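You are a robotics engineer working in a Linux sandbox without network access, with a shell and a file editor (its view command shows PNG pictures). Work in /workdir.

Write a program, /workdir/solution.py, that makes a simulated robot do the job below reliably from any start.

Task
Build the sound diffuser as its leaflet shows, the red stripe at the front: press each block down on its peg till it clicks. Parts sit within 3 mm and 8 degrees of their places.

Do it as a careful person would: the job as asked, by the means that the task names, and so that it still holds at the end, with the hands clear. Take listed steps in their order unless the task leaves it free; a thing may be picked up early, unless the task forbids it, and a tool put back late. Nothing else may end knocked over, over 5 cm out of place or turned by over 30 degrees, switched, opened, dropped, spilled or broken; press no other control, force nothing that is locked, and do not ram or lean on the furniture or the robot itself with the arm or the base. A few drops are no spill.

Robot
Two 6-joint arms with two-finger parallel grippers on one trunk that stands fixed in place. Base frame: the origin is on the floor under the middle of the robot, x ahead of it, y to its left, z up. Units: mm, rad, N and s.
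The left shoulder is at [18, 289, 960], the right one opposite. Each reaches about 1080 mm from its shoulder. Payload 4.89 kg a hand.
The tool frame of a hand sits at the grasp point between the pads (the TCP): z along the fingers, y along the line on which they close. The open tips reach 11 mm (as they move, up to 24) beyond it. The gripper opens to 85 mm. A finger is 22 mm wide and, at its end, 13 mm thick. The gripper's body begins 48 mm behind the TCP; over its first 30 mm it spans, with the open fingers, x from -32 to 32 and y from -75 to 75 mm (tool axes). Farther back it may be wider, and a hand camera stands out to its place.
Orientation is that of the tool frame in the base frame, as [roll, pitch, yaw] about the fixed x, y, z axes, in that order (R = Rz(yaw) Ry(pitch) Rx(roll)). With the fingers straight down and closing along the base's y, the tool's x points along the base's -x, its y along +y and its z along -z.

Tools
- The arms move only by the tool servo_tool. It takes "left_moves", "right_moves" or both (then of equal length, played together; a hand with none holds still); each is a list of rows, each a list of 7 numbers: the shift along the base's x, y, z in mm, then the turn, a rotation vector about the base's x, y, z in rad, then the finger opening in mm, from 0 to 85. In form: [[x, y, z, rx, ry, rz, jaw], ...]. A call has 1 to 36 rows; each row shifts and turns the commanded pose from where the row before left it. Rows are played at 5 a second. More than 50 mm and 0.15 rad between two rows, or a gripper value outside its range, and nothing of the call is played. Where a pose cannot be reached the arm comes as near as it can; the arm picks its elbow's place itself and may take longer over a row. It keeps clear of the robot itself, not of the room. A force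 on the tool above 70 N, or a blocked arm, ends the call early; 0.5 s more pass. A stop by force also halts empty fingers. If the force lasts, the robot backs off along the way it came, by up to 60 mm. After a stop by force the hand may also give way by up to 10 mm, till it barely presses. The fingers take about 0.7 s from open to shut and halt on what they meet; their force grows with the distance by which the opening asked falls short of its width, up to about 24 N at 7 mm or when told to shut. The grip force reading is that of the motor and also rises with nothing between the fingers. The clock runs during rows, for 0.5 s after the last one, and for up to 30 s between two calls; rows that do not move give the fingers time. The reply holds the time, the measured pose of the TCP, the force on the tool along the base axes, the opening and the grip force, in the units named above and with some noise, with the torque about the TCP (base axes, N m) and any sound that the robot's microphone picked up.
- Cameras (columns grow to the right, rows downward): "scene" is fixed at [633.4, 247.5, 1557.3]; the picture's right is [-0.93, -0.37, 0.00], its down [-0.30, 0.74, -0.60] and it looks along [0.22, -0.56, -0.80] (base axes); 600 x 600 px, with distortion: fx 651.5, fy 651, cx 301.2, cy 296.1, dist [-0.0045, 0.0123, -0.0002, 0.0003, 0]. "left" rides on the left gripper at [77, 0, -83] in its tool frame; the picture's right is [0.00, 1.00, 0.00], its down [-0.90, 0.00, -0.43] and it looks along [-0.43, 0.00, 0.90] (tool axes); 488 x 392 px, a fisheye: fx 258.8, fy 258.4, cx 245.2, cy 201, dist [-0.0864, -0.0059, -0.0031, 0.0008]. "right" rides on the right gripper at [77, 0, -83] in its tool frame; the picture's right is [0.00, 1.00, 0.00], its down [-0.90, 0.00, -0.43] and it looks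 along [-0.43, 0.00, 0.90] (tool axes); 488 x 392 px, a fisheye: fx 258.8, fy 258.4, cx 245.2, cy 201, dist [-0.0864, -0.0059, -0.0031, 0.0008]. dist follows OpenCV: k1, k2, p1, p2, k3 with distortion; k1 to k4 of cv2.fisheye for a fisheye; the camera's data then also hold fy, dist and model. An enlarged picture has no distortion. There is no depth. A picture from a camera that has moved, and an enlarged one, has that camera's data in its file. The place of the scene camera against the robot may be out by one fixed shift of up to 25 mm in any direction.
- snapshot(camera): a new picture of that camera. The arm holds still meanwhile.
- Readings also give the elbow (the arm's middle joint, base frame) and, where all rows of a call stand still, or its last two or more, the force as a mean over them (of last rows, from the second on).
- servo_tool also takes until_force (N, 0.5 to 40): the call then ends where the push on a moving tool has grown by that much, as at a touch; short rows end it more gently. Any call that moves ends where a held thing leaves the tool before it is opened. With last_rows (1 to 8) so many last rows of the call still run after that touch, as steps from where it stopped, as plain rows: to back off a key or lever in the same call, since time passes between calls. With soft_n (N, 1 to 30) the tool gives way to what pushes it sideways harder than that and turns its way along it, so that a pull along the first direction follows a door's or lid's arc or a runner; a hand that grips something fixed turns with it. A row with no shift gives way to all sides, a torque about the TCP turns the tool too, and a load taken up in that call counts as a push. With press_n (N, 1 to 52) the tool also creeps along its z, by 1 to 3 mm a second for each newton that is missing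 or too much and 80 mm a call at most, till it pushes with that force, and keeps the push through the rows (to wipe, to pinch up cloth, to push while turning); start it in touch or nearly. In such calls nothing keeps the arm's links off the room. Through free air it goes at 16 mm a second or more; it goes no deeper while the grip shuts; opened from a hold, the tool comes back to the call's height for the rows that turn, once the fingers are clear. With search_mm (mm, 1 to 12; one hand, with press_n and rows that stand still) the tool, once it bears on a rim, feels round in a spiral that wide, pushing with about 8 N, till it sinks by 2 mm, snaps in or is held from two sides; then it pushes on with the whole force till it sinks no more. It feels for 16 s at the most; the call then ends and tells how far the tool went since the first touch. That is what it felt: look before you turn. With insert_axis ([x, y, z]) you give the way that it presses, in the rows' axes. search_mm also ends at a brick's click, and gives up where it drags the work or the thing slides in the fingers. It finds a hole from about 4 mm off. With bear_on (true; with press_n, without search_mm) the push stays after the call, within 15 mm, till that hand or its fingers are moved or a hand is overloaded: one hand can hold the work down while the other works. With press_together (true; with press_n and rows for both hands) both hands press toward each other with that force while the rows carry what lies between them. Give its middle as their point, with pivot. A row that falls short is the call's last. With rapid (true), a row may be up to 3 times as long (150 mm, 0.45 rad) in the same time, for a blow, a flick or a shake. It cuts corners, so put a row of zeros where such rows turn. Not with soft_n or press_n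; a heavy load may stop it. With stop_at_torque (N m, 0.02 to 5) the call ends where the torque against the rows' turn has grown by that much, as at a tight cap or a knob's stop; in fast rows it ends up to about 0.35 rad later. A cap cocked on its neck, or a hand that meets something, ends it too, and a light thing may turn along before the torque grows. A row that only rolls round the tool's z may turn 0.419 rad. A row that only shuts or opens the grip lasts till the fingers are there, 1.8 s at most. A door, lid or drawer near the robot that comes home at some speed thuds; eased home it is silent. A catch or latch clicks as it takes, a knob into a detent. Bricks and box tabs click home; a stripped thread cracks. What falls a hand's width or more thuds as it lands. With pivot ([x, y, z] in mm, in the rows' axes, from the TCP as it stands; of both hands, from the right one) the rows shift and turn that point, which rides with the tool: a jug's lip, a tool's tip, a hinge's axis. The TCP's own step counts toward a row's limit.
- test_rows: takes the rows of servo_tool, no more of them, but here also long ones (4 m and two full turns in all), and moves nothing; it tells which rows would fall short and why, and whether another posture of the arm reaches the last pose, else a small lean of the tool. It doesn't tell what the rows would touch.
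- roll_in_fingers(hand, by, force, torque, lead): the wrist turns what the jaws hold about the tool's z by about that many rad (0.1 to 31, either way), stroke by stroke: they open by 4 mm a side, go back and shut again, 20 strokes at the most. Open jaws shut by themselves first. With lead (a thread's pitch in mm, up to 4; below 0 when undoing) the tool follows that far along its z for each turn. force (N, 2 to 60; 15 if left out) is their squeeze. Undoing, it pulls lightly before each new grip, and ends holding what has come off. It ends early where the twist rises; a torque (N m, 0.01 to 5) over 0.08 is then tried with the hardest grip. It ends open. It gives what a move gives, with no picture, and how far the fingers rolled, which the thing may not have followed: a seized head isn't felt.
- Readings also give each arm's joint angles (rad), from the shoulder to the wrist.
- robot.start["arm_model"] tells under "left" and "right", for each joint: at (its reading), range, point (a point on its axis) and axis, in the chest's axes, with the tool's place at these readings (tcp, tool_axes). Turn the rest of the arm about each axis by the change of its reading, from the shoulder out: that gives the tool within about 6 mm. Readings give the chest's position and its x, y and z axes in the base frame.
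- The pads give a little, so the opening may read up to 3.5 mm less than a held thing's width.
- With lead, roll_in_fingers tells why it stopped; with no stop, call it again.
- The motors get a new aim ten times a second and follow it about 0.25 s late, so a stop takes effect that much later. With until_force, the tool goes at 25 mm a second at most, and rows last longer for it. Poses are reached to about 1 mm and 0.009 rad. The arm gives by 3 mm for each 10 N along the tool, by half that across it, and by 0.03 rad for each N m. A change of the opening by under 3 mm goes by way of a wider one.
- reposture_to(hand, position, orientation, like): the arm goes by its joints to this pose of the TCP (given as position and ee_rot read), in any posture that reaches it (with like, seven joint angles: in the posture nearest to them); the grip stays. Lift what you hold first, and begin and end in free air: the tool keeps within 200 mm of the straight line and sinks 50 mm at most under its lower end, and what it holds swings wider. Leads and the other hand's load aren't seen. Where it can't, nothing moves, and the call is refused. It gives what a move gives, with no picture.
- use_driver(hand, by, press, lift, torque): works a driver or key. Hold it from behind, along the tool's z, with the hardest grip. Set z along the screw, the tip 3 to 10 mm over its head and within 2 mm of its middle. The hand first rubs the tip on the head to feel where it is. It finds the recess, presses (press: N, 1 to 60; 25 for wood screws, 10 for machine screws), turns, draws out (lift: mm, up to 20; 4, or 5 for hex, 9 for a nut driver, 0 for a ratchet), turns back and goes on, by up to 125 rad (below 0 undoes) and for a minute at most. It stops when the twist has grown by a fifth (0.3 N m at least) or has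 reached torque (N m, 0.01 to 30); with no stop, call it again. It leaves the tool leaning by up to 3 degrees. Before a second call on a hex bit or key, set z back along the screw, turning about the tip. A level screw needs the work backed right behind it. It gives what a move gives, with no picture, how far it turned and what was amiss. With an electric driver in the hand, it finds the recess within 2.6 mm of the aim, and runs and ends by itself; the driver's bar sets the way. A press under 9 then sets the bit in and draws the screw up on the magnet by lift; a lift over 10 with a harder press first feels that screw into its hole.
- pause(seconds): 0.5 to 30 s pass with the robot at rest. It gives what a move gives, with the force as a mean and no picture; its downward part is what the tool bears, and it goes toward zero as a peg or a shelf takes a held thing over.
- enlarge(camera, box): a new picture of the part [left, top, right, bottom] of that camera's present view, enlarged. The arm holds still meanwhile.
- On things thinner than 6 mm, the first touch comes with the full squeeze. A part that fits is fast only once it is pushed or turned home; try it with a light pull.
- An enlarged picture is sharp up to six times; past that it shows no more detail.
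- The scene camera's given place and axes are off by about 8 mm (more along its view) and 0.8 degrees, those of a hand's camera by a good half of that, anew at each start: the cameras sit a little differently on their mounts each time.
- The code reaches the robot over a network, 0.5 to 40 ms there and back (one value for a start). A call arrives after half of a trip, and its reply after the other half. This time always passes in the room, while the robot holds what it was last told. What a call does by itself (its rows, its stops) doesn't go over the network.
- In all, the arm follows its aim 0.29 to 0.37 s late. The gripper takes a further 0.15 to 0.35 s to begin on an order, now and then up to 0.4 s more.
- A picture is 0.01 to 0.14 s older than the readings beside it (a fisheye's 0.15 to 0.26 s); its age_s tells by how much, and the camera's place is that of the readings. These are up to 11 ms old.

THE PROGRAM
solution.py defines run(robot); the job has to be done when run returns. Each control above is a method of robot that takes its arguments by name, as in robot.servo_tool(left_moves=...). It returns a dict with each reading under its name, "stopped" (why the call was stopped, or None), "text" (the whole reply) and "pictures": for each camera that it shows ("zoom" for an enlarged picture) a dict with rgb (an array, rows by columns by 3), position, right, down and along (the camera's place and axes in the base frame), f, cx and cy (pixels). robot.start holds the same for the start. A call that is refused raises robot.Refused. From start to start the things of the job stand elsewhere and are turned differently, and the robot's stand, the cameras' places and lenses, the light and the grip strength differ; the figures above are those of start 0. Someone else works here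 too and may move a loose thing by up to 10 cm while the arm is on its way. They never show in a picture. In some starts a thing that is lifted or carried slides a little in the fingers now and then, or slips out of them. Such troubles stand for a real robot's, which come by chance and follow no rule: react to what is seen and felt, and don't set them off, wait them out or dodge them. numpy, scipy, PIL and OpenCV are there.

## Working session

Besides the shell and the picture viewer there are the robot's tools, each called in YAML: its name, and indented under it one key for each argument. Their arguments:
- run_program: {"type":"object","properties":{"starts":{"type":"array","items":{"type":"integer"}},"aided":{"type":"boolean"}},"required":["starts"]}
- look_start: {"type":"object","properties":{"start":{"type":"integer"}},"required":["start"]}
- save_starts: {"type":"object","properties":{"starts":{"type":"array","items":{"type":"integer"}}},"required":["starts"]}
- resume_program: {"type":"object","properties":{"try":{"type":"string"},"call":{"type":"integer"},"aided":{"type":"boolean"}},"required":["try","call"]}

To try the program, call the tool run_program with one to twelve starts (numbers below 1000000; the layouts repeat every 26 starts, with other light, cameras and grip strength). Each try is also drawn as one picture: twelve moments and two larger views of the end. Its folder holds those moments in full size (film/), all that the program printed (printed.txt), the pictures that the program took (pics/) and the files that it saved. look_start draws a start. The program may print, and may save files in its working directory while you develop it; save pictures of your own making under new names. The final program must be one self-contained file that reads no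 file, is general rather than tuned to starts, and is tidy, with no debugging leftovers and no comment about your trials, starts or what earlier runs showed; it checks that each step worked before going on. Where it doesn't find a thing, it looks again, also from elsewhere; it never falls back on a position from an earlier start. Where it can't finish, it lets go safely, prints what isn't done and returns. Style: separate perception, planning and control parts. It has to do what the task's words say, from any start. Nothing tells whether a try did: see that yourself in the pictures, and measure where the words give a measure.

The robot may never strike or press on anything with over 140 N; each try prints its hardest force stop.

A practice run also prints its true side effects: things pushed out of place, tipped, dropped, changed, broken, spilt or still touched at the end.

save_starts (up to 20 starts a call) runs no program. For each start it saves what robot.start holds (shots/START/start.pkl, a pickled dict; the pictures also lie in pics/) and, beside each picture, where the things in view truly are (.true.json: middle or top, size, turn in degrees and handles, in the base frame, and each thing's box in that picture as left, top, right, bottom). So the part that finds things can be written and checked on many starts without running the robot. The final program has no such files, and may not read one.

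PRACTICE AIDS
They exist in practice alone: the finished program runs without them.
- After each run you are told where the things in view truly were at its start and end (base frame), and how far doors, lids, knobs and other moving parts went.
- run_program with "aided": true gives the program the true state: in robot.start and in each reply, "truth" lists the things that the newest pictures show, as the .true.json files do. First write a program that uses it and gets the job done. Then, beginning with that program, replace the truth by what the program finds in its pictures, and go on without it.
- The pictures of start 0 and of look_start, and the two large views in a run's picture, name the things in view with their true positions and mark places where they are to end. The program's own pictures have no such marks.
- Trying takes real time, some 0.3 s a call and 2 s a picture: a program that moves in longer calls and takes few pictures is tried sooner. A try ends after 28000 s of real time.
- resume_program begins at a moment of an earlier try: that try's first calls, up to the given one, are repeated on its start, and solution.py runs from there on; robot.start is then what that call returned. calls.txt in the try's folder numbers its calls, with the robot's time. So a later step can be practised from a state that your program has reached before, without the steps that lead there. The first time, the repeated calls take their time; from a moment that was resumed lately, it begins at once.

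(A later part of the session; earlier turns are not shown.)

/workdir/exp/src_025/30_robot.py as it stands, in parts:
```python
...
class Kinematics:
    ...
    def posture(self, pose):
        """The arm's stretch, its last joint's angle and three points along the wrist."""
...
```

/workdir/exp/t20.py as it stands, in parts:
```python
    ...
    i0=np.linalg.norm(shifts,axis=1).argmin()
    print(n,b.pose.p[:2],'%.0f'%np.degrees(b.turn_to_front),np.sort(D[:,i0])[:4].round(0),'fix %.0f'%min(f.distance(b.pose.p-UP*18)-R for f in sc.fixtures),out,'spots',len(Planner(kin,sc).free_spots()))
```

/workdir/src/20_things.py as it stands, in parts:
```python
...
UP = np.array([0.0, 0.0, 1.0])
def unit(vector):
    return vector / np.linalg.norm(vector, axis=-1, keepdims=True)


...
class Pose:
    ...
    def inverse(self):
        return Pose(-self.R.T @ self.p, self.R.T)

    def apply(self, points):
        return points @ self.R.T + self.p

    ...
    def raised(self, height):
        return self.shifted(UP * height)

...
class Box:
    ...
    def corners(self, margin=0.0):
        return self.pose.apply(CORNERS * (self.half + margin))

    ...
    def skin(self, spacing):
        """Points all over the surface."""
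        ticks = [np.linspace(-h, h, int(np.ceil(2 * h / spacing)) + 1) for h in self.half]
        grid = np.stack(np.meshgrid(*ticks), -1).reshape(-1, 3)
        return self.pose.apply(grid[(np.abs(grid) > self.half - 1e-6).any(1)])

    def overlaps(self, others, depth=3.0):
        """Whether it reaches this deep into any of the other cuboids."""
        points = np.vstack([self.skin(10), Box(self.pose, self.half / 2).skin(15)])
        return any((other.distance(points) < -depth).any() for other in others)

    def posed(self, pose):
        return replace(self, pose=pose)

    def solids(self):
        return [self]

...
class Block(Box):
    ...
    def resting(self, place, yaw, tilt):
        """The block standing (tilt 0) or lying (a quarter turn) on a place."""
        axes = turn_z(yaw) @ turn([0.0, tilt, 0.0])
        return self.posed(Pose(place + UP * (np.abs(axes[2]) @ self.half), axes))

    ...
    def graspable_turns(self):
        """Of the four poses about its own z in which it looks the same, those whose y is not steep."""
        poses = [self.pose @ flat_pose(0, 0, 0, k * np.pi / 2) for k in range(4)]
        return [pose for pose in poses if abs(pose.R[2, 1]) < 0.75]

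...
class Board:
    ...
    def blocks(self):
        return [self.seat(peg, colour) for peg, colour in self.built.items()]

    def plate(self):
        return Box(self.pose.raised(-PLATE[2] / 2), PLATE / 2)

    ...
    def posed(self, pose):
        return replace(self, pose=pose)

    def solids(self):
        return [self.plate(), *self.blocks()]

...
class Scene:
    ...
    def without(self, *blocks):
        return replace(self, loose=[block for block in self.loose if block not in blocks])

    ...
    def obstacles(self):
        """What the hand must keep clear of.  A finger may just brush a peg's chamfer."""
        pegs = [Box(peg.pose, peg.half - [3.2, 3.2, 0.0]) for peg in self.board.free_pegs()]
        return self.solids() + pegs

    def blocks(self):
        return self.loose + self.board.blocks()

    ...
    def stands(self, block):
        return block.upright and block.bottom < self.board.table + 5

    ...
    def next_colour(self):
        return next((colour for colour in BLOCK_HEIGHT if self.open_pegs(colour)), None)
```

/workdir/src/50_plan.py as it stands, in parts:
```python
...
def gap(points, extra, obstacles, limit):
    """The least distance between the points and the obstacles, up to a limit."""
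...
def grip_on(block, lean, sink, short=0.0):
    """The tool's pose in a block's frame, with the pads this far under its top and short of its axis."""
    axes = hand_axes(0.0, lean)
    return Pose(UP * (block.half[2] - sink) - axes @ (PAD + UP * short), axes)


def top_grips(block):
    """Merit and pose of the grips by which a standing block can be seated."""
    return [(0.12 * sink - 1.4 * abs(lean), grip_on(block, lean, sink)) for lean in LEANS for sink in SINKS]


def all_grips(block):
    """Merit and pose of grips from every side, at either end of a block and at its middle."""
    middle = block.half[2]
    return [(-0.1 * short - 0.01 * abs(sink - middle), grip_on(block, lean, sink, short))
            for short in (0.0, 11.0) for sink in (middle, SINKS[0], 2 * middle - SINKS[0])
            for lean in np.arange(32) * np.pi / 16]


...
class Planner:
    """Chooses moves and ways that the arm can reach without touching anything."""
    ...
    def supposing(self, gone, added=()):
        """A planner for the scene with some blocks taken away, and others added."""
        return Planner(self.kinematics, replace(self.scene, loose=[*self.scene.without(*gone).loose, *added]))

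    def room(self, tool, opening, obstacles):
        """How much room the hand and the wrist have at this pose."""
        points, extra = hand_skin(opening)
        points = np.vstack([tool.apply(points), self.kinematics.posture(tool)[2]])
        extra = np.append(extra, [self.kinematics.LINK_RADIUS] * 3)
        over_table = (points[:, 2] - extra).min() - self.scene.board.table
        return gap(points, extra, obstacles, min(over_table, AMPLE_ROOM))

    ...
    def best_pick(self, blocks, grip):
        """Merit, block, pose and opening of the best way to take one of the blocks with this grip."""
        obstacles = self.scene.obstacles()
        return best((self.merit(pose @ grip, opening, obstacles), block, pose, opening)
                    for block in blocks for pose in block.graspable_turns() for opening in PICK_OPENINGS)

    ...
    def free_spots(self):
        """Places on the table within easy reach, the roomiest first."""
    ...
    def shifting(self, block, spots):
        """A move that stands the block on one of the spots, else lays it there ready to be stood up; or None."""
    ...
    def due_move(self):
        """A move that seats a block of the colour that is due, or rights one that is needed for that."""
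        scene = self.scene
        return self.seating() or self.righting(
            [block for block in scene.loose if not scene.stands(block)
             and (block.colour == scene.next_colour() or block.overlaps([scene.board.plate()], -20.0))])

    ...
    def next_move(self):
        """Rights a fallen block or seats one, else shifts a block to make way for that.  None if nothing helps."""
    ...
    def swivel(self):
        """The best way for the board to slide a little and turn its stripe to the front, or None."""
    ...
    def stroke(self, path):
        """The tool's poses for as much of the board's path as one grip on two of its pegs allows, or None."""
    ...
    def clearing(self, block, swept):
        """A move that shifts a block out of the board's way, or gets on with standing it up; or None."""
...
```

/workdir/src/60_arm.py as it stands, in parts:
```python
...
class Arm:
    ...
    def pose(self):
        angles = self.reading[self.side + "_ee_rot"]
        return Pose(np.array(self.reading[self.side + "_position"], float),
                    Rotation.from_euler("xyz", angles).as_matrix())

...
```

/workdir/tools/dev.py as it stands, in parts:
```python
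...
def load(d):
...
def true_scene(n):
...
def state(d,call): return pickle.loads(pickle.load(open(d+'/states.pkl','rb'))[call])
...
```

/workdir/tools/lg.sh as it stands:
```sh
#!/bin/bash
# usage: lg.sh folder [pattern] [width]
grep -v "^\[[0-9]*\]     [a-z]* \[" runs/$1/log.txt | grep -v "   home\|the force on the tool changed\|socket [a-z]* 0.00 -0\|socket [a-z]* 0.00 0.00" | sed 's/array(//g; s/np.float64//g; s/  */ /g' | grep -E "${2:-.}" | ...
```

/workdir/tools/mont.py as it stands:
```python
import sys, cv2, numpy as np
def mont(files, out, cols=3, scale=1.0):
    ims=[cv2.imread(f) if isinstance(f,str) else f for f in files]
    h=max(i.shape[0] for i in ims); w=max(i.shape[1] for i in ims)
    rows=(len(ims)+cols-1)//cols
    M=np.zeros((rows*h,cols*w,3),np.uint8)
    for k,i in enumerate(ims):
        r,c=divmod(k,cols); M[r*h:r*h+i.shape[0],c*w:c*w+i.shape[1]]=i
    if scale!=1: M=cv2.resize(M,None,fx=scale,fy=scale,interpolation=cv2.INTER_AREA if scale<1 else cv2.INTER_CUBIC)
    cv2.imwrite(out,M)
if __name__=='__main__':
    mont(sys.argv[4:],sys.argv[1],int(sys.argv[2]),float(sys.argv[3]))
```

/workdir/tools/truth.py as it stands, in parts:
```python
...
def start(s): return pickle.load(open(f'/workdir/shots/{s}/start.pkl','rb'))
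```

run_program:
  starts: [23,25,46,24]

```text
start 23: the program ran to its end; ended at 778 s after 440 calls; force stops 0; side effects: none; picture: runs/026_start23/film.png
truly, at the start (base frame, mm): grey diffuser board middle [839.0, -226.0, 756.0], turned 173.0 degrees; cream diffuser block middle [626.0, -177.0, 755.0], turned -89.0 degrees; cream diffuser block middle [682.0, -494.0, 755.0], turned 116.0 degrees; cream diffuser block middle [781.0, 14.0, 755.0], turned -82.0 degrees; orange diffuser block middle [726.0, -371.0, 767.0], turned 128.0 degrees; orange diffuser block middle [773.0, -53.0, 767.0], turned -78.0 degrees; orange diffuser block middle [784.0, -469.0, 767.0], turned -65.0 degrees; teal diffuser block middle [879.0, -5.0, 780.0], turned -87.0 degrees; teal diffuser block middle [685.0, -293.0, 780.0], turned -100.0 degrees; teal diffuser block middle [854.0, -71.0, 780.0], turned -94.0 degrees; brown diffuser block middle [879.0, -484.0, 792.0], turned -67.0 degrees; brown diffuser block middle [967.0, -61.0, 792.0], turned -59.0 degrees; brown diffuser block middle [942.0, -406.0, 792.0], turned -108.0 degrees; address label middle [742.0, 125.0, 815.0], turned -90.0 degrees; label feeder middle [786.0, 125.0, 777.0], turned -90.0 degrees; teal mailer right inner wall middle [753.0, 261.0, 741.0], turned to 0.0 degrees (shut 90.0, open 0.0)
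truly, at the end (base frame, mm): grey diffuser board middle [901.0, -246.0, 756.0], turned -90.0 degrees; cream diffuser block middle [907.0, -266.0, 773.0], turned -89.0 degrees; cream diffuser block middle [866.0, -185.0, 773.0], turned 90.0 degrees; cream diffuser block middle [948.0, -225.0, 773.0], turned 0.0 degrees; orange diffuser block middle [948.0, -307.0, 786.0], turned -179.0 degrees; orange diffuser block middle [907.0, -185.0, 786.0], turned -90.0 degrees; orange diffuser block middle [867.0, -266.0, 786.0], turned -90.0 degrees; teal diffuser block middle [948.0, -184.0, 798.0], turned -89.0 degrees; teal diffuser block middle [908.0, -307.0, 798.0], turned -90.0 degrees; teal diffuser block middle [866.0, -226.0, 798.0], turned -90.0 degrees; brown diffuser block middle [867.0, -307.0, 811.0], turned -90.0 degrees; brown diffuser block middle [907.0, -225.0, 811.0], turned -90.0 degrees; brown diffuser block middle [948.0, -266.0, 811.0], turned -90.0 degrees; diffuser leaflet middle [1137.0, -125.0, 873.0], turned -88.0 degrees; teal mailer front wall middle [668.0, 450.0, 741.0], turned to 0.0 degrees (shut 90.0, open 0.0); teal mailer right front ear middle [669.0, 341.0, 741.0], turned to -0.0 degrees (shut 90.0, open 0.0)
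truly, parts that move: teal mailer right inner wall turns from 90 (shut) to 0 (open) degrees: 0 at the start, 0 to 0 on the way, 0 at the end; teal mailer front wall turns from 90 (shut) to 0 (open) degrees: 0 at the start, 0 to 0 on the way, 0 at the end; teal mailer right front ear turns from 90 (shut) to 0 (open) degrees: -0 at the start, -0 to -0 on the way, -0 at the end; teal mailer left front ear turns from 90 (shut) to 0 (open) degrees: -0 at the start, -0 to -0 on the way, -0 at the end
Looking again: the fingers did not close on what they were to grip.
Looking again: a block slipped out of the fingers.
Done: all blocks sit on their pegs as the leaflet shows, with the red stripe at the front.

start 25: the program ran to its end; ended at 960 s after 515 calls; force stops 0; side effects: none; picture: runs/026_start25/film.png
truly, at the start (base frame, mm): grey diffuser board middle [762.0, -318.0, 756.0], turned 177.0 degrees; cream diffuser block middle [677.0, -140.0, 755.0], turned -85.0 degrees; cream diffuser block middle [663.0, -454.0, 755.0], turned -90.0 degrees; cream diffuser block middle [720.0, -71.0, 755.0], turned -92.0 degrees; orange diffuser block middle [732.0, -447.0, 767.0], turned -109.0 degrees; orange diffuser block middle [763.0, -170.0, 767.0], turned -120.0 degrees; orange diffuser block middle [775.0, -533.0, 767.0], turned 40.0 degrees; teal diffuser block middle [913.0, -73.0, 780.0], turned -97.0 degrees; teal diffuser block middle [846.0, -495.0, 780.0], turned -106.0 degrees; teal diffuser block middle [925.0, -249.0, 780.0], turned -71.0 degrees; brown diffuser block middle [938.0, -515.0, 792.0], turned -79.0 degrees; brown diffuser block middle [846.0, -32.0, 792.0], turned -80.0 degrees; brown diffuser block middle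 [960.0, -371.0, 792.0], turned -61.0 degrees; address label middle [742.0, 75.0, 815.0], turned -90.0 degrees; label feeder middle [786.0, 75.0, 777.0], turned -90.0 degrees; teal mailer right inner wall middle [753.0, 211.0, 741.0], turned to 0.0 degrees (shut 90.0, open 0.0)
truly, at the end (base frame, mm): grey diffuser board middle [756.0, -446.0, 756.0], turned -89.0 degrees; cream diffuser block middle [803.0, -425.0, 773.0], turned -89.0 degrees; cream diffuser block middle [762.0, -467.0, 773.0], turned -89.0 degrees; cream diffuser block middle [721.0, -385.0, 773.0], turned -179.0 degrees; orange diffuser block middle [762.0, -385.0, 786.0], turned -89.0 degrees; orange diffuser block middle [722.0, -467.0, 786.0], turned -89.0 degrees; orange diffuser block middle [804.0, -507.0, 786.0], turned 1.0 degrees; teal diffuser block middle [721.0, -426.0, 798.0], turned -179.0 degrees; teal diffuser block middle [802.0, -385.0, 798.0], turned -90.0 degrees; teal diffuser block middle [763.0, -507.0, 798.0], turned -90.0 degrees; brown diffuser block middle [803.0, -466.0, 811.0], turned -89.0 degrees; brown diffuser block middle [762.0, -426.0, 811.0], turned -89.0 degrees; brown diffuser block middle [722.0, -508.0, 811.0], turned -89.0 degrees; teal mailer front wall middle [668.0, 400.0, 741.0], turned to 0.0 degrees (shut 90.0, open 0.0); diffuser leaflet middle [1127.0, -298.0, 873.0], turned -90.0 degrees; teal mailer right front ear middle [669.0, 291.0, 741.0], turned to -0.0 degrees (shut 90.0, open 0.0)
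truly, parts that move: teal mailer right inner wall turns from 90 (shut) to 0 (open) degrees: 0 at the start, 0 to 0 on the way, 0 at the end; teal mailer front wall turns from 90 (shut) to 0 (open) degrees: 0 at the start, 0 to 0 on the way, 0 at the end; teal mailer left front ear turns from 90 (shut) to 0 (open) degrees: -0 at the start, -0 to -0 on the way, -0 at the end; teal mailer right front ear turns from 90 (shut) to 0 (open) degrees: -0 at the start, -0 to -0 on the way, -0 at the end
Looking again: the board is not where it was.
Done: all blocks sit on their pegs as the leaflet shows, with the red stripe at the front.

start 46: the program ran to its end; ended at 680 s after 386 calls; force stops 0; side effects: none; picture: runs/026_start46/film.png
truly, at the start (base frame, mm): grey diffuser board middle [720.0, -333.0, 756.0], turned 179.0 degrees; cream diffuser block middle [651.0, -134.0, 755.0], turned -164.0 degrees; cream diffuser block middle [662.0, -541.0, 755.0], turned -74.0 degrees; cream diffuser block middle [701.0, -43.0, 755.0], turned -56.0 degrees; orange diffuser block middle [677.0, -463.0, 767.0], turned -89.0 degrees; orange diffuser block middle [889.0, -137.0, 767.0], turned -78.0 degrees; orange diffuser block middle [838.0, -538.0, 767.0], turned -86.0 degrees; teal diffuser block middle [780.0, -61.0, 780.0], turned 139.0 degrees; teal diffuser block middle [857.0, -372.0, 780.0], turned -86.0 degrees; teal diffuser block middle [890.0, -264.0, 780.0], turned -114.0 degrees; brown diffuser block middle [940.0, -535.0, 792.0], turned 15.0 degrees; brown diffuser block middle [894.0, -45.0, 792.0], turned -108.0 degrees; brown diffuser block middle [856.0, -474.0, 792.0], turned -78.0 degrees; address label middle [742.0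, 75.0, 815.0], turned -90.0 degrees; label feeder middle [786.0, 75.0, 777.0], turned -90.0 degrees; teal mailer right inner wall middle [753.0, 211.0, 741.0], turned to 0.0 degrees (shut 90.0, open 0.0)
truly, at the end (base frame, mm): grey diffuser board middle [712.0, -301.0, 756.0], turned -90.0 degrees; cream diffuser block middle [718.0, -321.0, 773.0], turned -180.0 degrees; cream diffuser block middle [677.0, -240.0, 773.0], turned 0.0 degrees; cream diffuser block middle [759.0, -280.0, 773.0], turned -90.0 degrees; orange diffuser block middle [718.0, -240.0, 786.0], turned -90.0 degrees; orange diffuser block middle [677.0, -322.0, 786.0], turned 1.0 degrees; orange diffuser block middle [759.0, -362.0, 786.0], turned 1.0 degrees; teal diffuser block middle [677.0, -281.0, 798.0], turned 1.0 degrees; teal diffuser block middle [758.0, -240.0, 798.0], turned -90.0 degrees; teal diffuser block middle [719.0, -362.0, 798.0], turned -90.0 degrees; brown diffuser block middle [759.0, -321.0, 811.0], turned 0.0 degrees; brown diffuser block middle [678.0, -363.0, 811.0], turned -90.0 degrees; brown diffuser block middle [718.0, -281.0, 811.0], turned -90.0 degrees; diffuser leaflet middle [1111.0, -324.0, 873.0], turned -82.0 degrees; teal mailer front wall middle [668.0, 400.0, 741.0], turned to 0.0 degrees (shut 90.0, open 0.0); address label middle [742.0, 75.0, 815.0], turned -90.0 degrees
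truly, parts that move: teal mailer right inner wall turns from 90 (shut) to 0 (open) degrees: 0 at the start, 0 to 0 on the way, 0 at the end; teal mailer front wall turns from 90 (shut) to 0 (open) degrees: 0 at the start, 0 to 0 on the way, 0 at the end; teal mailer left front ear turns from 90 (shut) to 0 (open) degrees: -0 at the start, -0 to -0 on the way, -0 at the end; teal mailer right front ear turns from 90 (shut) to 0 (open) degrees: -0 at the start, -0 to -0 on the way, -0 at the end
Done: all blocks sit on their pegs as the leaflet shows, with the red stripe at the front.

start 24: the program ran to its end; ended at 773 s after 417 calls; force stops 0; side effects: none; picture: runs/026_start24/film.png
truly, at the start (base frame, mm): grey diffuser board middle [931.0, -257.0, 756.0], turned 101.0 degrees; cream diffuser block middle [702.0, -129.0, 755.0], turned -121.0 degrees; cream diffuser block middle [685.0, -486.0, 755.0], turned -72.0 degrees; cream diffuser block middle [777.0, -94.0, 755.0], turned -113.0 degrees; orange diffuser block middle [735.0, -394.0, 767.0], turned -71.0 degrees; orange diffuser block middle [775.0, -215.0, 767.0], turned -6.0 degrees; orange diffuser block middle [837.0, -482.0, 767.0], turned -170.0 degrees; teal diffuser block middle [911.0, 3.0, 780.0], turned -61.0 degrees; teal diffuser block middle [742.0, -322.0, 780.0], turned -20.0 degrees; teal diffuser block middle [816.0, -22.0, 780.0], turned -76.0 degrees; brown diffuser block middle [908.0, -493.0, 792.0], turned -105.0 degrees; brown diffuser block middle [1013.0, -52.0, 792.0], turned -68.0 degrees; brown diffuser block middle [899.0, -427.0, 792.0], turned -102.0 degrees; address label middle [792.0, 125.0, 815.0], turned -90.0 degrees; label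 feeder middle [836.0, 125.0, 777.0], turned -90.0 degrees; teal mailer right inner wall middle [803.0, 261.0, 741.0], turned to 0.0 degrees (shut 90.0, open 0.0)
truly, at the end (base frame, mm): grey diffuser board middle [932.0, -257.0, 756.0], turned -90.0 degrees; cream diffuser block middle [938.0, -277.0, 773.0], turned -90.0 degrees; cream diffuser block middle [897.0, -196.0, 773.0], turned -90.0 degrees; cream diffuser block middle [979.0, -236.0, 773.0], turned -179.0 degrees; orange diffuser block middle [938.0, -195.0, 786.0], turned 0.0 degrees; orange diffuser block middle [898.0, -277.0, 786.0], turned 0.0 degrees; orange diffuser block middle [979.0, -318.0, 786.0], turned -179.0 degrees; teal diffuser block middle [940.0, -71.0, 760.0], turned 113.0 degrees; teal diffuser block middle [939.0, -318.0, 798.0], turned 0.0 degrees; teal diffuser block middle [897.0, -236.0, 798.0], turned 0.0 degrees; brown diffuser block middle [908.0, -493.0, 792.0], turned -105.0 degrees; brown diffuser block middle [1013.0, -52.0, 792.0], turned -68.0 degrees; brown diffuser block middle [899.0, -427.0, 792.0], turned -102.0 degrees; address label middle [792.0, 125.0, 815.0], turned -90.0 degrees; label feeder middle [836.0, 125.0, 777.0], turned -90.0 degrees; diffuser leaflet middle [1184.0, -246.0, 873.0], turned -97.0 degrees
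truly, parts that move: teal mailer right inner wall turns from 90 (shut) to 0 (open) degrees: 0 at the start, 0 to 0 on the way, 0 at the end; teal mailer front wall turns from 90 (shut) to 0 (open) degrees: 0 at the start, 0 to 0 on the way, 0 at the end
Looking again: a block slipped out of the fingers.
Looking again: no teal block can be brought to its peg.
Looking again: no teal block can be brought to its peg.
Looking again: no teal block can be brought to its peg.
Looking again: no teal block can be brought to its peg.
Looking again: no teal block can be brought to its peg.
Not done: no teal block can be brought to its peg. 8 of 12 blocks are on their pegs.
```

```bash
cd /workdir && tools/lg.sh 026_start24 "TROUBLE|stock|close|suspect|place|TEST|turn|heard (thud|pop)|relocate" 190 | head -60; echo; tools/lg.sh 026_start23 "TROUBLE|stock|TEST|turn|heard (thud|pop)|pushed" 190; echo; tools/lg.sh 026_start25 "TROUBLE|stock|TEST|turn|heard (thud|pop)|relocate" 190
```

```text
[21] relocate M(0.93 0.92 2669)
[21] stock 12 0 [ 931.33 -257.15 758.61] []
[29] turn 46 tilt 0.01 [40.71 4.84 22.19] 169 [0.14 0.11 0.26] 52.9
[31] turned True [ 0.66 -0.13 0.07] [-0.03, -0.01, -0.05] [0.29 0.27 0.96] [ 1.53 -0.46 4.07] 53.3
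[44] turn 7 tilt 0.00 [-20.49 -15.08 22.49] 19 [-0.18 -0.22 1.64] 52.6
[45] turned True [-0.23 -0.39 0.01] [-0.03, 0.02, -0.03] [-0.29 0.38 -0.24] [-0. 0.41 -0.04] 53.2
[122] TEST askew
[129] turn 6 tilt 0.00 [ 40.72 -34.68 22.49] 15 [-0.87 -0.98 0.41] 53.0
[130] turned True [ 0.83 -0.53 0.54] [-0.15, -0.09, -0.25] [ 1.11 0.25 -0.14] [ 5.91 -0.57 -3.27] 53.0
[159] TEST back
[165] turn 5 tilt 0.00 [ 61.91 -14.83 22.99] -13 [-0.45 -0.23 0.71] 52.9
[166] turned True [-1.32 -0.1 0.08] [0.01, -0.04, 0.16] [-0.27 1.52 1.06] [ 5. -1.6 -0.04] 52.9
[245] TEST pop
[302] TROUBLE a block slipped out of the fingers
[315] relocate M(0.95 0.90 4875)
[321] stock 4 8 [ 932.67 -256.47 758.61] [('teal', [939.37, -71.21, 760.61]), [ 0.39, -0.92, -0. ]))]
[321] TROUBLE no teal block can be brought to its peg
[334] relocate M(0.95 0.90 4911)
[340] stock 4 8 [ 932.55 -256.57 758.61] [('teal', [939.35, -71.77, 760.61]), [ 0.39, -0.92, -0. ]))]
[340] TROUBLE no teal block can be brought to its peg
[353] relocate M(0.96 0.90 4890)
[359] stock 4 8 [ 932.76 -256.67 758.61] [('teal', [939.76, -71.63, 760.61]), [ 0.39, -0.92, -0. ]))]
[359] TROUBLE no teal block can be brought to its peg
[372] relocate M(0.95 0.90 4865)
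[378] stock 4 8 [ 932.71 -256.56 758.61] [('teal', [939.58, -71.46, 760.61]), [ 0.39, -0.92, -0. ]))]
[378] TROUBLE no teal block can be brought to its peg
[391] relocate M(0.95 0.91 4908)
[397] stock 4 8 [ 932.77 -256.67 758.61] [('teal', [939.7 , -71.64, 760.61]), [ 0.39, -0.92, -0. ]))]
[397] TROUBLE no teal block can be brought to its peg
[410] relocate M(0.95 0.90 4866)
[416] stock 4 8 [ 932.93 -256.67 758.61] [('teal', [939.95, -71.5 , 760.61]), [ 0.38, -0.92, -0. ]))]
[416] TROUBLE no teal block can be brought to its peg

[21] stock 12 0 [ 838.65 -226.5 758.82] []
[30] TROUBLE the fingers did not close on what they were to grip
[50] stock 12 0 [ 908.43 -245.25 758.82] []
[57] turn 31 tilt 0.00 [ 0.11 5.94 22.18] 96 [-0.57 0.01 0.63] 52.8
[58] turned True [-0.18 -0.09 -0.19] [0.02, -0.05, 0.02] [ 1.87 -3.59 -0.65] [ 7.6 -1.98 2.66] 53.2
[135] TEST askew
[143] turn 6 tilt 0.01 [ 40.87 -35.62 21.98] 16 [-0.48 -1.53 0.41] 53.1
[144] turned True [-0.91 0.25 2.65] [0.03, -0.08, -0.35] [-0.95 1.11 -0.85] [ -0.59 -4.27 -13.55] 53.1
[173] TEST back
[181] turn 5 tilt 0.00 [ 41.34 -34.48 23.58] -12 [-0.29 -0.19 1.43] 52.9
[182] turned True [-0.87 0.72 -2.48] [0.01, -0.01, 0.13] [ 0.81 -0.17 1.05] [-1.59 -2. 2.74] 52.9
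[261] TEST pop
[264] pushed [ 0.84 -1.29 -13.85] [1. 0.3 3.3]
[268] pushed [ -0.84 1.37 -11.91] [0. 0.1 2.2]
[273] pushed [ 0.9 -0.83 -14.05] [-0.5 0.2 4. ]
[278] pushed [ -0.38 0.43 -12.11] [ 0.3 -0.1 2.7]
[283] pushed [ -0.03 -0.23 -11.91] [0.8 0.7 1.9]
[288] pushed [ -0.09 -0.33 -14.15] [-1.7 0.4 3.5]
[345] heard thud
[345] TROUBLE a block slipped out of the fingers
[358] stock 3 9 [ 901.74 -245.64 758.82] []

[21] relocate M(0.92 0.92 1705)
[21] stock 12 0 [ 761.77 -318.17 758.9 ] []
[49] relocate M(0.92 0.94 1698)
[49] stock 12 0 [ 761.76 -318.15 758.9 ] []
[57] turn 30 tilt 0.01 [ 0.27 5.45 22.2 ] 92 [0. 0. 0.55] 52.9
[58] turned True [0.34 0.45 0.57] [0.34, 0.1, -0.14] [-0.72 -0.85 -0.93] [ 6.6 -4.99 -0.28] 53.3
[134] TEST askew
[142] turn 6 tilt 0.01 [ 40.96 -34.79 22.3 ] 15 [-0.07 -0.16 0.3 ] 53.0
[143] turned True [0.37 0.12 0.59] [0.38, 0.18, -0.15] [-0.11 -0.73 -0.33] [-2.03 1.55 -1.1 ] 53.0
[170] TEST back
[178] turn 5 tilt 0.00 [ 41.24 -35.12 21.7 ] -14 [ 0.15 -0.14 0.27] 53.1
[179] turned True [-0.31 0.44 0.01] [-0.03, 0.0, 0.03] [-0.48 0.28 -0.63] [-1.59 -2. 1.23] 53.1
[194] TROUBLE the board is not where it was
[214] relocate M(0.30 0.46 2399)
[214] stock 8 4 [ 755.53 -446.59 758.9 ] []
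[242] relocate M(0.91 0.95 2148)
[242] stock 8 4 [ 755.69 -446.42 758.9 ] []
[270] relocate M(0.91 0.95 2148)
[270] stock 8 4 [ 755.58 -446.45 758.9 ] []
[278] turn 4 tilt 0.01 [ 41. -35.16 22.4 ] -9 [-0.44 0.26 0.34] 52.7
[279] turned True [-0.87 -0.09 0.07] [-0.01, -0.02, 0.06] [ 0.52 -0.43 0.47] [1.6 3. 6.01] 52.7
[355] TEST pop
```

View /workdir/runs/026_start24/film.png

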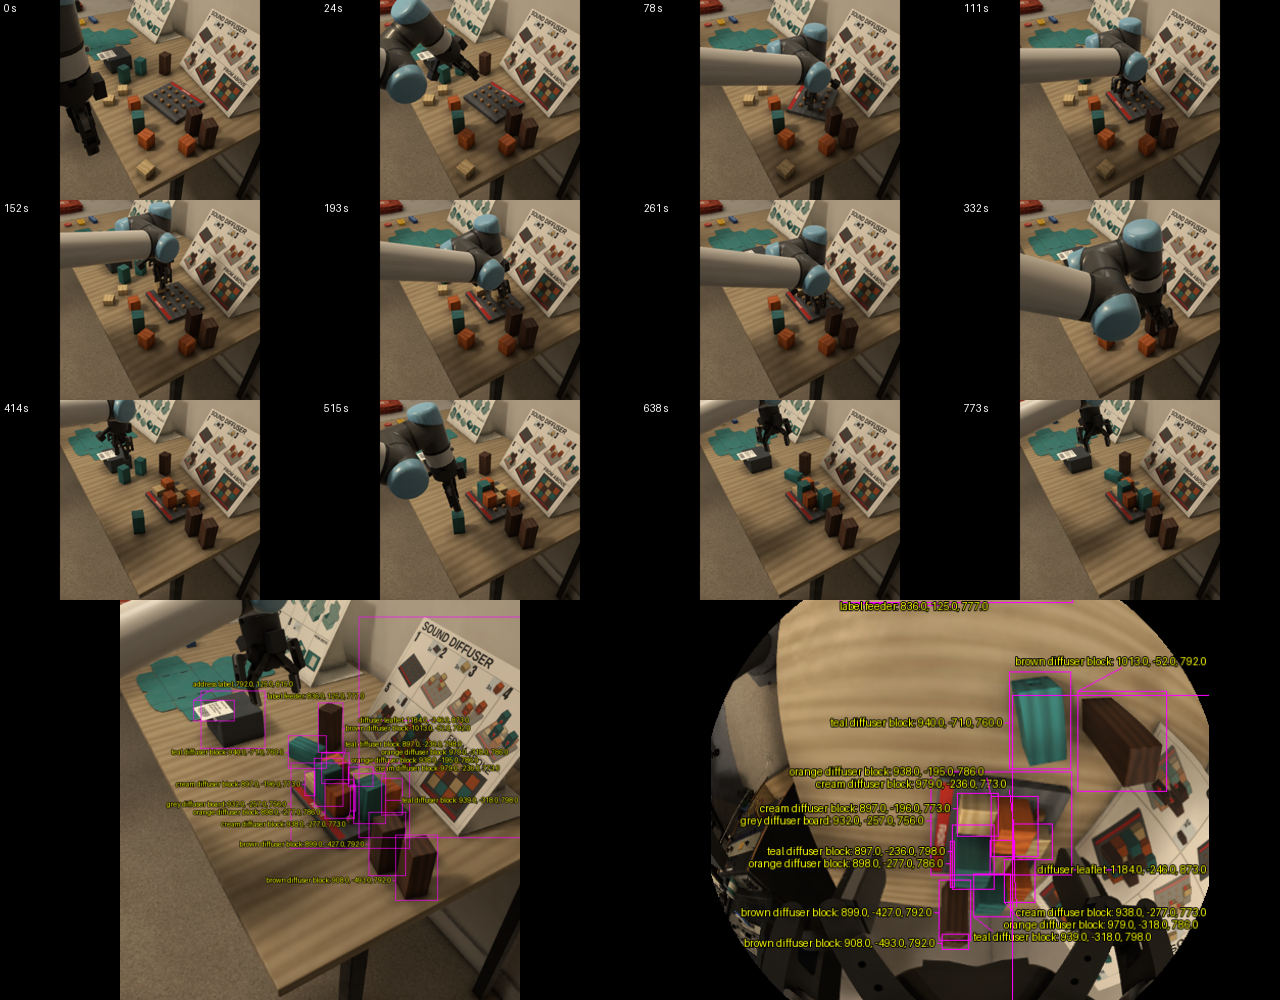

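```bash
cd /workdir && awk -F'[][]' '$2>=170 && $2<=200' runs/026_start25/log.txt | sed 's/array(//g; s/np.float64//g; s/  */ /g' | grep -v home | cut -c1-170; cat > exp/t28.py <<'E'
exec(open('/workdir/tools/dev.py').read())
own,arm=state('runs/026_start24',322); sc=own['scene']; P=Planner(arm['kinematics'],sc)
print([(b.colour,b.pose.p) for b in sc.loose], sc.fixtures[0].corners()[:,:].round(), sc.tabletop.reshape(-1,2))
teal=[b for b in sc.loose if b.colour=='teal'][0]
t=time.time()
print('spots',P.supposing([teal]).free_spots())
print('picks',[(round(g[0],2),g[1].p,P.best_pick([teal],g[1])[0]) for g in all_grips(teal) if P.best_pick([teal],g[1])])
for b in sc.loose:
    if b is not teal:
        print(b.pose.p,'picks',sum(P.best_pick([b],g[1]) is not None for g in top_grips(b)),'without it',bool(P.supposing([b]).due_move()), 'shift', bool(P.shifting(b,P.free_spots())))
print('without all',P.supposing([b for b in sc.loose if b is not teal]).due_move())
Q=P.supposing([b for b in sc.loose if b is not teal])
print('picks',[(round(g[0],2),g[1].p,Q.best_pick([teal],g[1])[0]) for g in all_grips(teal) if Q.best_pick([teal],g[1])])
print(time.time()-t)
E
python3 exp/t28.py
```

```text
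[170] TEST back
[172] board [0.24 0.58 0. ] 0.4 M(0.92 0.99 625)
[173] others [M(0.92 1.00 83), M(0.97 0.99 110)]
[178] turn 5 tilt 0.00 [ 41.24 -35.12 21.7 ] -14 [ 0.15 -0.14 0.27] 53.1
[179] turned True [-0.31 0.44 0.01] [-0.03, 0.0, 0.03] [-0.48 0.28 -0.63] [-1.59 -2. 1.23] 53.1
[183] board [-0.52 -0.08 0. ] 6.1 M(0.92 0.99 628)
[185] take orange [ 762.65 -170.11 768.4 ] [ 0.02 -0.26 0. ] M(1.00 1.00 94)
[185] others [M(0.93 1.00 54), M(0.98 0.87 174)]
[185] move tilt 0.00 58.0 (0, 2)
[191] held [-0.22 0.32 0.54] [-1.89 -3.65 3.05] M(1.00 1.00 74)
[193] held [ -1.67 0.69 -10.96] [ 22.26 262.88 -10.36] M(0.57 0.83 72)
[194] board [-5.03 7.32 0. ] 92.6 M(0.17 0.35 455)
[194] TROUBLE the board is not where it was
[196] held [ 1.75 0.45 -5.85] [ 30.14 -167.59 8.33] M(1.00 1.00 74)
[198] stopped stopped in row 6 (right hand): the force on the tool changed by as much as was asked; the commanded pose now l [-0.1 -0.3 -0.2]
[198] left [ 761.4 -167.2 813.7] [-0.1 -0.3 -0.2]
[('brown', array([ 908.34, -493.  ,  793.11])), ('brown', array([1012.27,  -52.38,  793.11])), ('brown', array([ 899.5 , -426.45,  793.11])), ('teal', array([939.37, -71.21, 760.61]))] [[1117.  -24.  740.]
 [1115.  -24.  741.]
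 [1254.  -42. 1002.]
 [1253.  -42. 1003.]
 [1063. -441.  740.]
 [1062. -441.  741.]
 [1201. -458. 1002.]
 [1199. -458. 1003.]] [[1039.38  -63.05]
 [1024.5   -25.92]
 [ 892.78  186.89]
 [ 774.79  185.57]
 [ 675.01 -135.86]
 [ 660.41 -472.53]
 [ 671.97 -510.83]
 [ 922.96 -517.63]
 [1029.88 -337.28]]
spots [array([ 684.  , -486.  ,  740.61]), array([ 696.  , -246.  ,  740.61]), array([ 696.  , -174.  ,  740.61]), array([ 708.  , -354.  ,  740.61]), array([ 708.  , -426.  ,  740.61])]
picks []
[ 908.34 -493.    793.11] picks 39 without it False shift True
[1012.27  -52.38  793.11] picks 9 without it False shift True
[ 899.5  -426.45  793.11] picks 39 without it False shift True
without all None
picks []
4.173144102096558
```

```bash
cd /workdir && ls shots | tr '\n' ' '; ls shots/0 shots/0/pics; cat > exp/t29.py <<'E'
exec(open('/workdir/tools/dev.py').read())
own,arm=state('runs/026_start24',322); sc=own['scene']; K=arm['kinematics']; P=Planner(K,sc)
teal=[b for b in sc.loose if b.colour=='teal'][0]
print(K.length,K.tool,K.link,K.offset,K.base)
for pose in teal.graspable_turns():
    for lean in np.arange(32)*np.pi/16:
        t=pose@grip_on(teal,lean,40)
        if t.R[2,2]<-.5: print(t.R[:,2],[round(K.posture(t.raised(h))[0]-K.length) for h in (0,135)],round(K.posture(t)[1],2),round(P.room(t,58.,sc.obstacles()),1))
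E
python3 exp/t29.py
```

```text
0 1 10 11 12 13 14 15 16 17 18 19 2 20 21 22 23 24 25 3 4 5 6 7 8 9 shots/0:
pics
start.pkl

shots/0/pics:
000_left.json
000_left.png
000_left.true.json
000_right.json
000_right.png
000_right.true.json
000_scene.json
000_scene.png
000_scene.true.json
817.0636272210409 242.09999999999997 100.04848 134.00576 [  60.1 -420.   960. ]
[ 0.32 -0.77 -0.56] [41, 44] -1.46 -27.7
[ 0.27 -0.65 -0.71] [33, 41] -1.53 -10.2
[ 0.21 -0.51 -0.83] [27, 40] -1.58 -2.8
[ 0.15 -0.35 -0.92] [23, 39] -1.63 -7.6
[ 0.08 -0.18 -0.98] [21, 39] -1.68 -16.9
[-0.  0. -1.] [21, 41] -1.73 -19.8
[-0.08  0.18 -0.98] [23, 43] -1.79 -20.2
[-0.15  0.35 -0.92] [28, 46] -1.85 -22.4
[-0.21  0.51 -0.83] [35, 51] -1.94 -19.8
[-0.27  0.65 -0.71] [45, 58] -2.04 -14.0
[-0.32  0.77 -0.56] [59, 68] -2.19 -17.0
[-0.32  0.77 -0.56] [59, 68] 0.95 -17.0
[-0.27  0.65 -0.71] [45, 58] 1.1 -14.3
[-0.21  0.51 -0.83] [35, 51] 1.21 -19.8
[-0.15  0.35 -0.92] [28, 46] 1.29 -22.4
[-0.08  0.18 -0.98] [23, 43] 1.35 -20.2
[-0.  0. -1.] [21, 41] 1.41 -19.8
[ 0.08 -0.18 -0.98] [21, 39] 1.46 -16.9
[ 0.15 -0.35 -0.92] [23, 39] 1.51 -7.6
[ 0.21 -0.51 -0.83] [27, 40] 1.56 -12.0
[ 0.27 -0.65 -0.71] [33, 41] 1.61 -27.1
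[ 0.32 -0.77 -0.56] [41, 44] 1.68 -24.5
```

```bash
cd /workdir && cat > exp/mc_make.py <<'E'
exec(open('/workdir/tools/dev.py').read())
import copy
rng=np.random.default_rng(1); cases=[]
for n in range(26):
    kin,sc=true_scene(n); P=Planner(kin,sc); steps=[]
    for k in range(8):
        if sc.board.faces_front: break
        sw=P.swivel()
        if sw.in_way:
            m=next(filter(None,(P.clearing(b,sw.swept) for b in sw.in_way)),None)
            sc.loose=sc.without(m.block).loose+[m.block.posed(m.goal)]; continue
        T=P.stroke(sw.path); sc.board=sc.board.posed(T[-1]@T[0].inverse()@sc.board.pose)
    for k in range(20):
        if not sc.next_colour(): break
        m=P.next_move()
        if not m: print(n,'FAIL'); break
        sc.loose=sc.without(m.block).loose
        steps.append((copy.deepcopy(sc),m))
        if m.peg: sc.board.built[m.peg]=m.block.colour
        else: sc.loose.append(m.block.posed(m.goal))
    for s,m in steps:
        for rep in range(2):
            for _ in range(100):
                t=rng.uniform(0,1)**1.5; xy=(m.start.p+t*(m.goal.p-m.start.p))[:2]+rng.normal(0,40,2)
                b=m.block.resting(np.append(xy,740.),rng.uniform(-np.pi,np.pi),np.pi/2)
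                if not b.overlaps(s.solids(),0.0): cases.append((n,kin,s,b)); break
pickle.dump(cases,open('exp/mc_cases.pkl','wb')); print(len(cases))
E
cat > exp/mc_run.py <<'E'
exec(open('/workdir/tools/dev.py').read())
import copy
from multiprocessing import Pool
cases=pickle.load(open('exp/mc_cases.pkl','rb'))
def play(i):
    n,kin,sc,b=cases[i]; sc=copy.deepcopy(sc); sc.loose.append(b); P=Planner(kin,sc); seq=''; t=time.time(); colour=b.colour
    for k in range(14):
        if sc.next_colour()!=colour and all(map(sc.stands,sc.loose)) or not sc.next_colour(): break
        m=P.next_move()
        if not m: seq+='F'; break
        sc.loose=sc.without(m.block).loose
        if m.peg: sc.board.built[m.peg]=m.block.colour; seq+='.'
        else:
            sc.loose.append(m.block.posed(m.goal)); seq+='s' if sc.stands(m.block) else 'U' if sc.loose[-1].upright else 'L'
    else: seq+='F(loop)'
    return i,seq,time.time()-t
if __name__=='__main__':
    ids=eval(sys.argv[1]); bad=[]; from collections import Counter; C=Counter(); worst=0
    with Pool(2) as pool:
        for i,seq,t in pool.imap_unordered(play,ids):
            C[seq.replace('.','')]+=1; worst=max(worst,t)
            if 'F' in seq:
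                n,kin,sc,b=cases[i]; bad.append(i); r=(b.pose.p-kin.base)[:2]
                print(i,'layout',n,b.colour,b.pose.p[:2].round(),'r %.0f'%np.linalg.norm(r),'axis.radial %.2f'%(b.pose.R[:2,2]@unit(r)),'fix %.0f'%gap(b.skin(10),0.,sc.fixtures,200.),'board %.0f'%gap(b.skin(10),0.,sc.board.solids(),200.),'loose %.0f'%gap(b.skin(10),0.,sc.loose,200.),seq,'%.0fs'%t,flush=True)
    print(len(bad),'of',len(ids),sorted(bad),C.most_common(),'worst %.0f'%worst)
E
export OMP_NUM_THREADS=1 OPENBLAS_NUM_THREADS=1; time python3 exp/mc_make.py && time python3 exp/mc_run.py "range(0,len(cases),2)"
```

```text
628
Still running in the background as job /tmp/bash_jobs.1000/27868ad8f040 (pid 1588).
real	9m8.532s
user	9m5.457s
sys	0m0.304s
```

```bash
sleep 420; cat /tmp/bash_jobs.1000/27868ad8f040/stdout; cat /tmp/bash_jobs.1000/27868ad8f040/rc
```

```text
628
0 layout 0 cream [ 778. -399.] r 719 axis.radial 0.95 fix 200 board 38 loose 21 LLLLLLLLLLLLLLF(loop) 52s
92 layout 3 brown [ 960. -561.] r 911 axis.radial 0.16 fix 1 board 157 loose 41 ..F 3s
108 layout 4 orange [ 929. -131.] r 916 axis.radial 0.86 fix 123 board 2 loose 36 F 4s
120 layout 4 brown [936. -64.] r 945 axis.radial 0.48 fix 76 board 48 loose 200 F 3s
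148 layout 6 cream [753. -40.] r 790 axis.radial -0.52 fix 29 board 140 loose 59 .F 14s
188 layout 7 brown [1032. -468.] r 973 axis.radial 0.44 fix 7 board 2 loose 2 ..F 4s
192 layout 7 brown [980. -18.] r 1004 axis.radial 0.51 fix 66 board 149 loose 200 F 1s
198 layout 8 cream [698. -10.] r 759 axis.radial 0.58 fix 2 board 163 loose 39 F 5s
314 layout 12 brown [ 954. -194.] r 922 axis.radial -0.12 fix 40 board 24 loose 200 F 1s
332 layout 13 teal [963. -74.] r 967 axis.radial -0.28 fix 29 board 60 loose 40 F 1s
404 layout 16 teal [915.  -5.] r 950 axis.radial 0.17 fix 40 board 52 loose 22 F 1s
428 layout 17 teal [818. -37.] r 849 axis.radial 0.99 fix 19 board 136 loose 98 F 4s
434 layout 17 brown [ 976. -240.] r 934 axis.radial 0.07 fix 3 board 97 loose 200 F 1scat: /tmp/bash_jobs.1000/27868ad8f040/rc: No such file or directory
```

```bash
tail -n +15 /tmp/bash_jobs.1000/27868ad8f040/stdout; cd /workdir; cat > exp/mc_show.py <<'E'
exec(open('/workdir/tools/dev.py').read())
cases=pickle.load(open('exp/mc_cases.pkl','rb'))
COL={'cream':(170,220,240),'orange':(30,120,240),'teal':(150,150,0),'brown':(30,60,100)}
def picture(sc,b,kin,label,S=0.55):
    im=np.full((330,420,3),255,np.uint8)
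    def px(P): return np.c_[(150-P[:,1])*S,(1200-P[:,0])*S].astype(np.int32)
    def hull(box,c,t=-1):
        h=cv2.convexHull(px(box.corners())); cv2.fillConvexPoly(im,h,c) if t<0 else cv2.polylines(im,[h],True,c,t)
    for f in sc.fixtures: hull(f,(210,210,210))
    hull(sc.board.plate(),(120,120,120))
    for k in sc.blocks()+[b]: hull(k,COL[k.colour])
    hull(b,(0,0,255),2); cv2.circle(im,tuple(px(b.pose.apply(UP*b.half[2])[None])[0]),3,(0,255,0),-1)
    cv2.polylines(im,[px(sc.tabletop.reshape(-1,2))],True,(255,0,0),1)
    cv2.putText(im,label,(5,20),0,.6,(0,0,0),1); cv2.rectangle(im,(0,0),(419,329),(0,0,0)); return im
if __name__=='__main__':
    ids=eval(sys.argv[1]); ims=[picture(cases[i][2],cases[i][3],cases[i][1],str(i)) for i in ids]
    while len(ims)%4: ims.append(ims[0]*0)
    cv2.imwrite('view/mc.png',np.vstack([np.hstack(ims[k:k+4]) for k in range(0,len(ims),4)]))
E
python3 exp/mc_show.py "$(tail -1 /tmp/bash_jobs.1000/27868ad8f040/stdout | grep -o '^[^]]*]' | grep -o '\[.*')"
```

```text
560 layout 23 cream [746.  17.] r 813 axis.radial 0.86 fix 26 board 126 loose 31 F 4s
14 of 314 [0, 92, 108, 120, 148, 188, 192, 198, 314, 332, 404, 428, 434, 560] [('U', 146), ('LU', 132), ('F', 13), ('sLU', 8), ('sU', 6), ('LUs', 3), ('Us', 2), ('LLU', 2), ('LLLLLLLLLLLLLLF(loop)', 1), ('ssLLU', 1)] worst 109
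```

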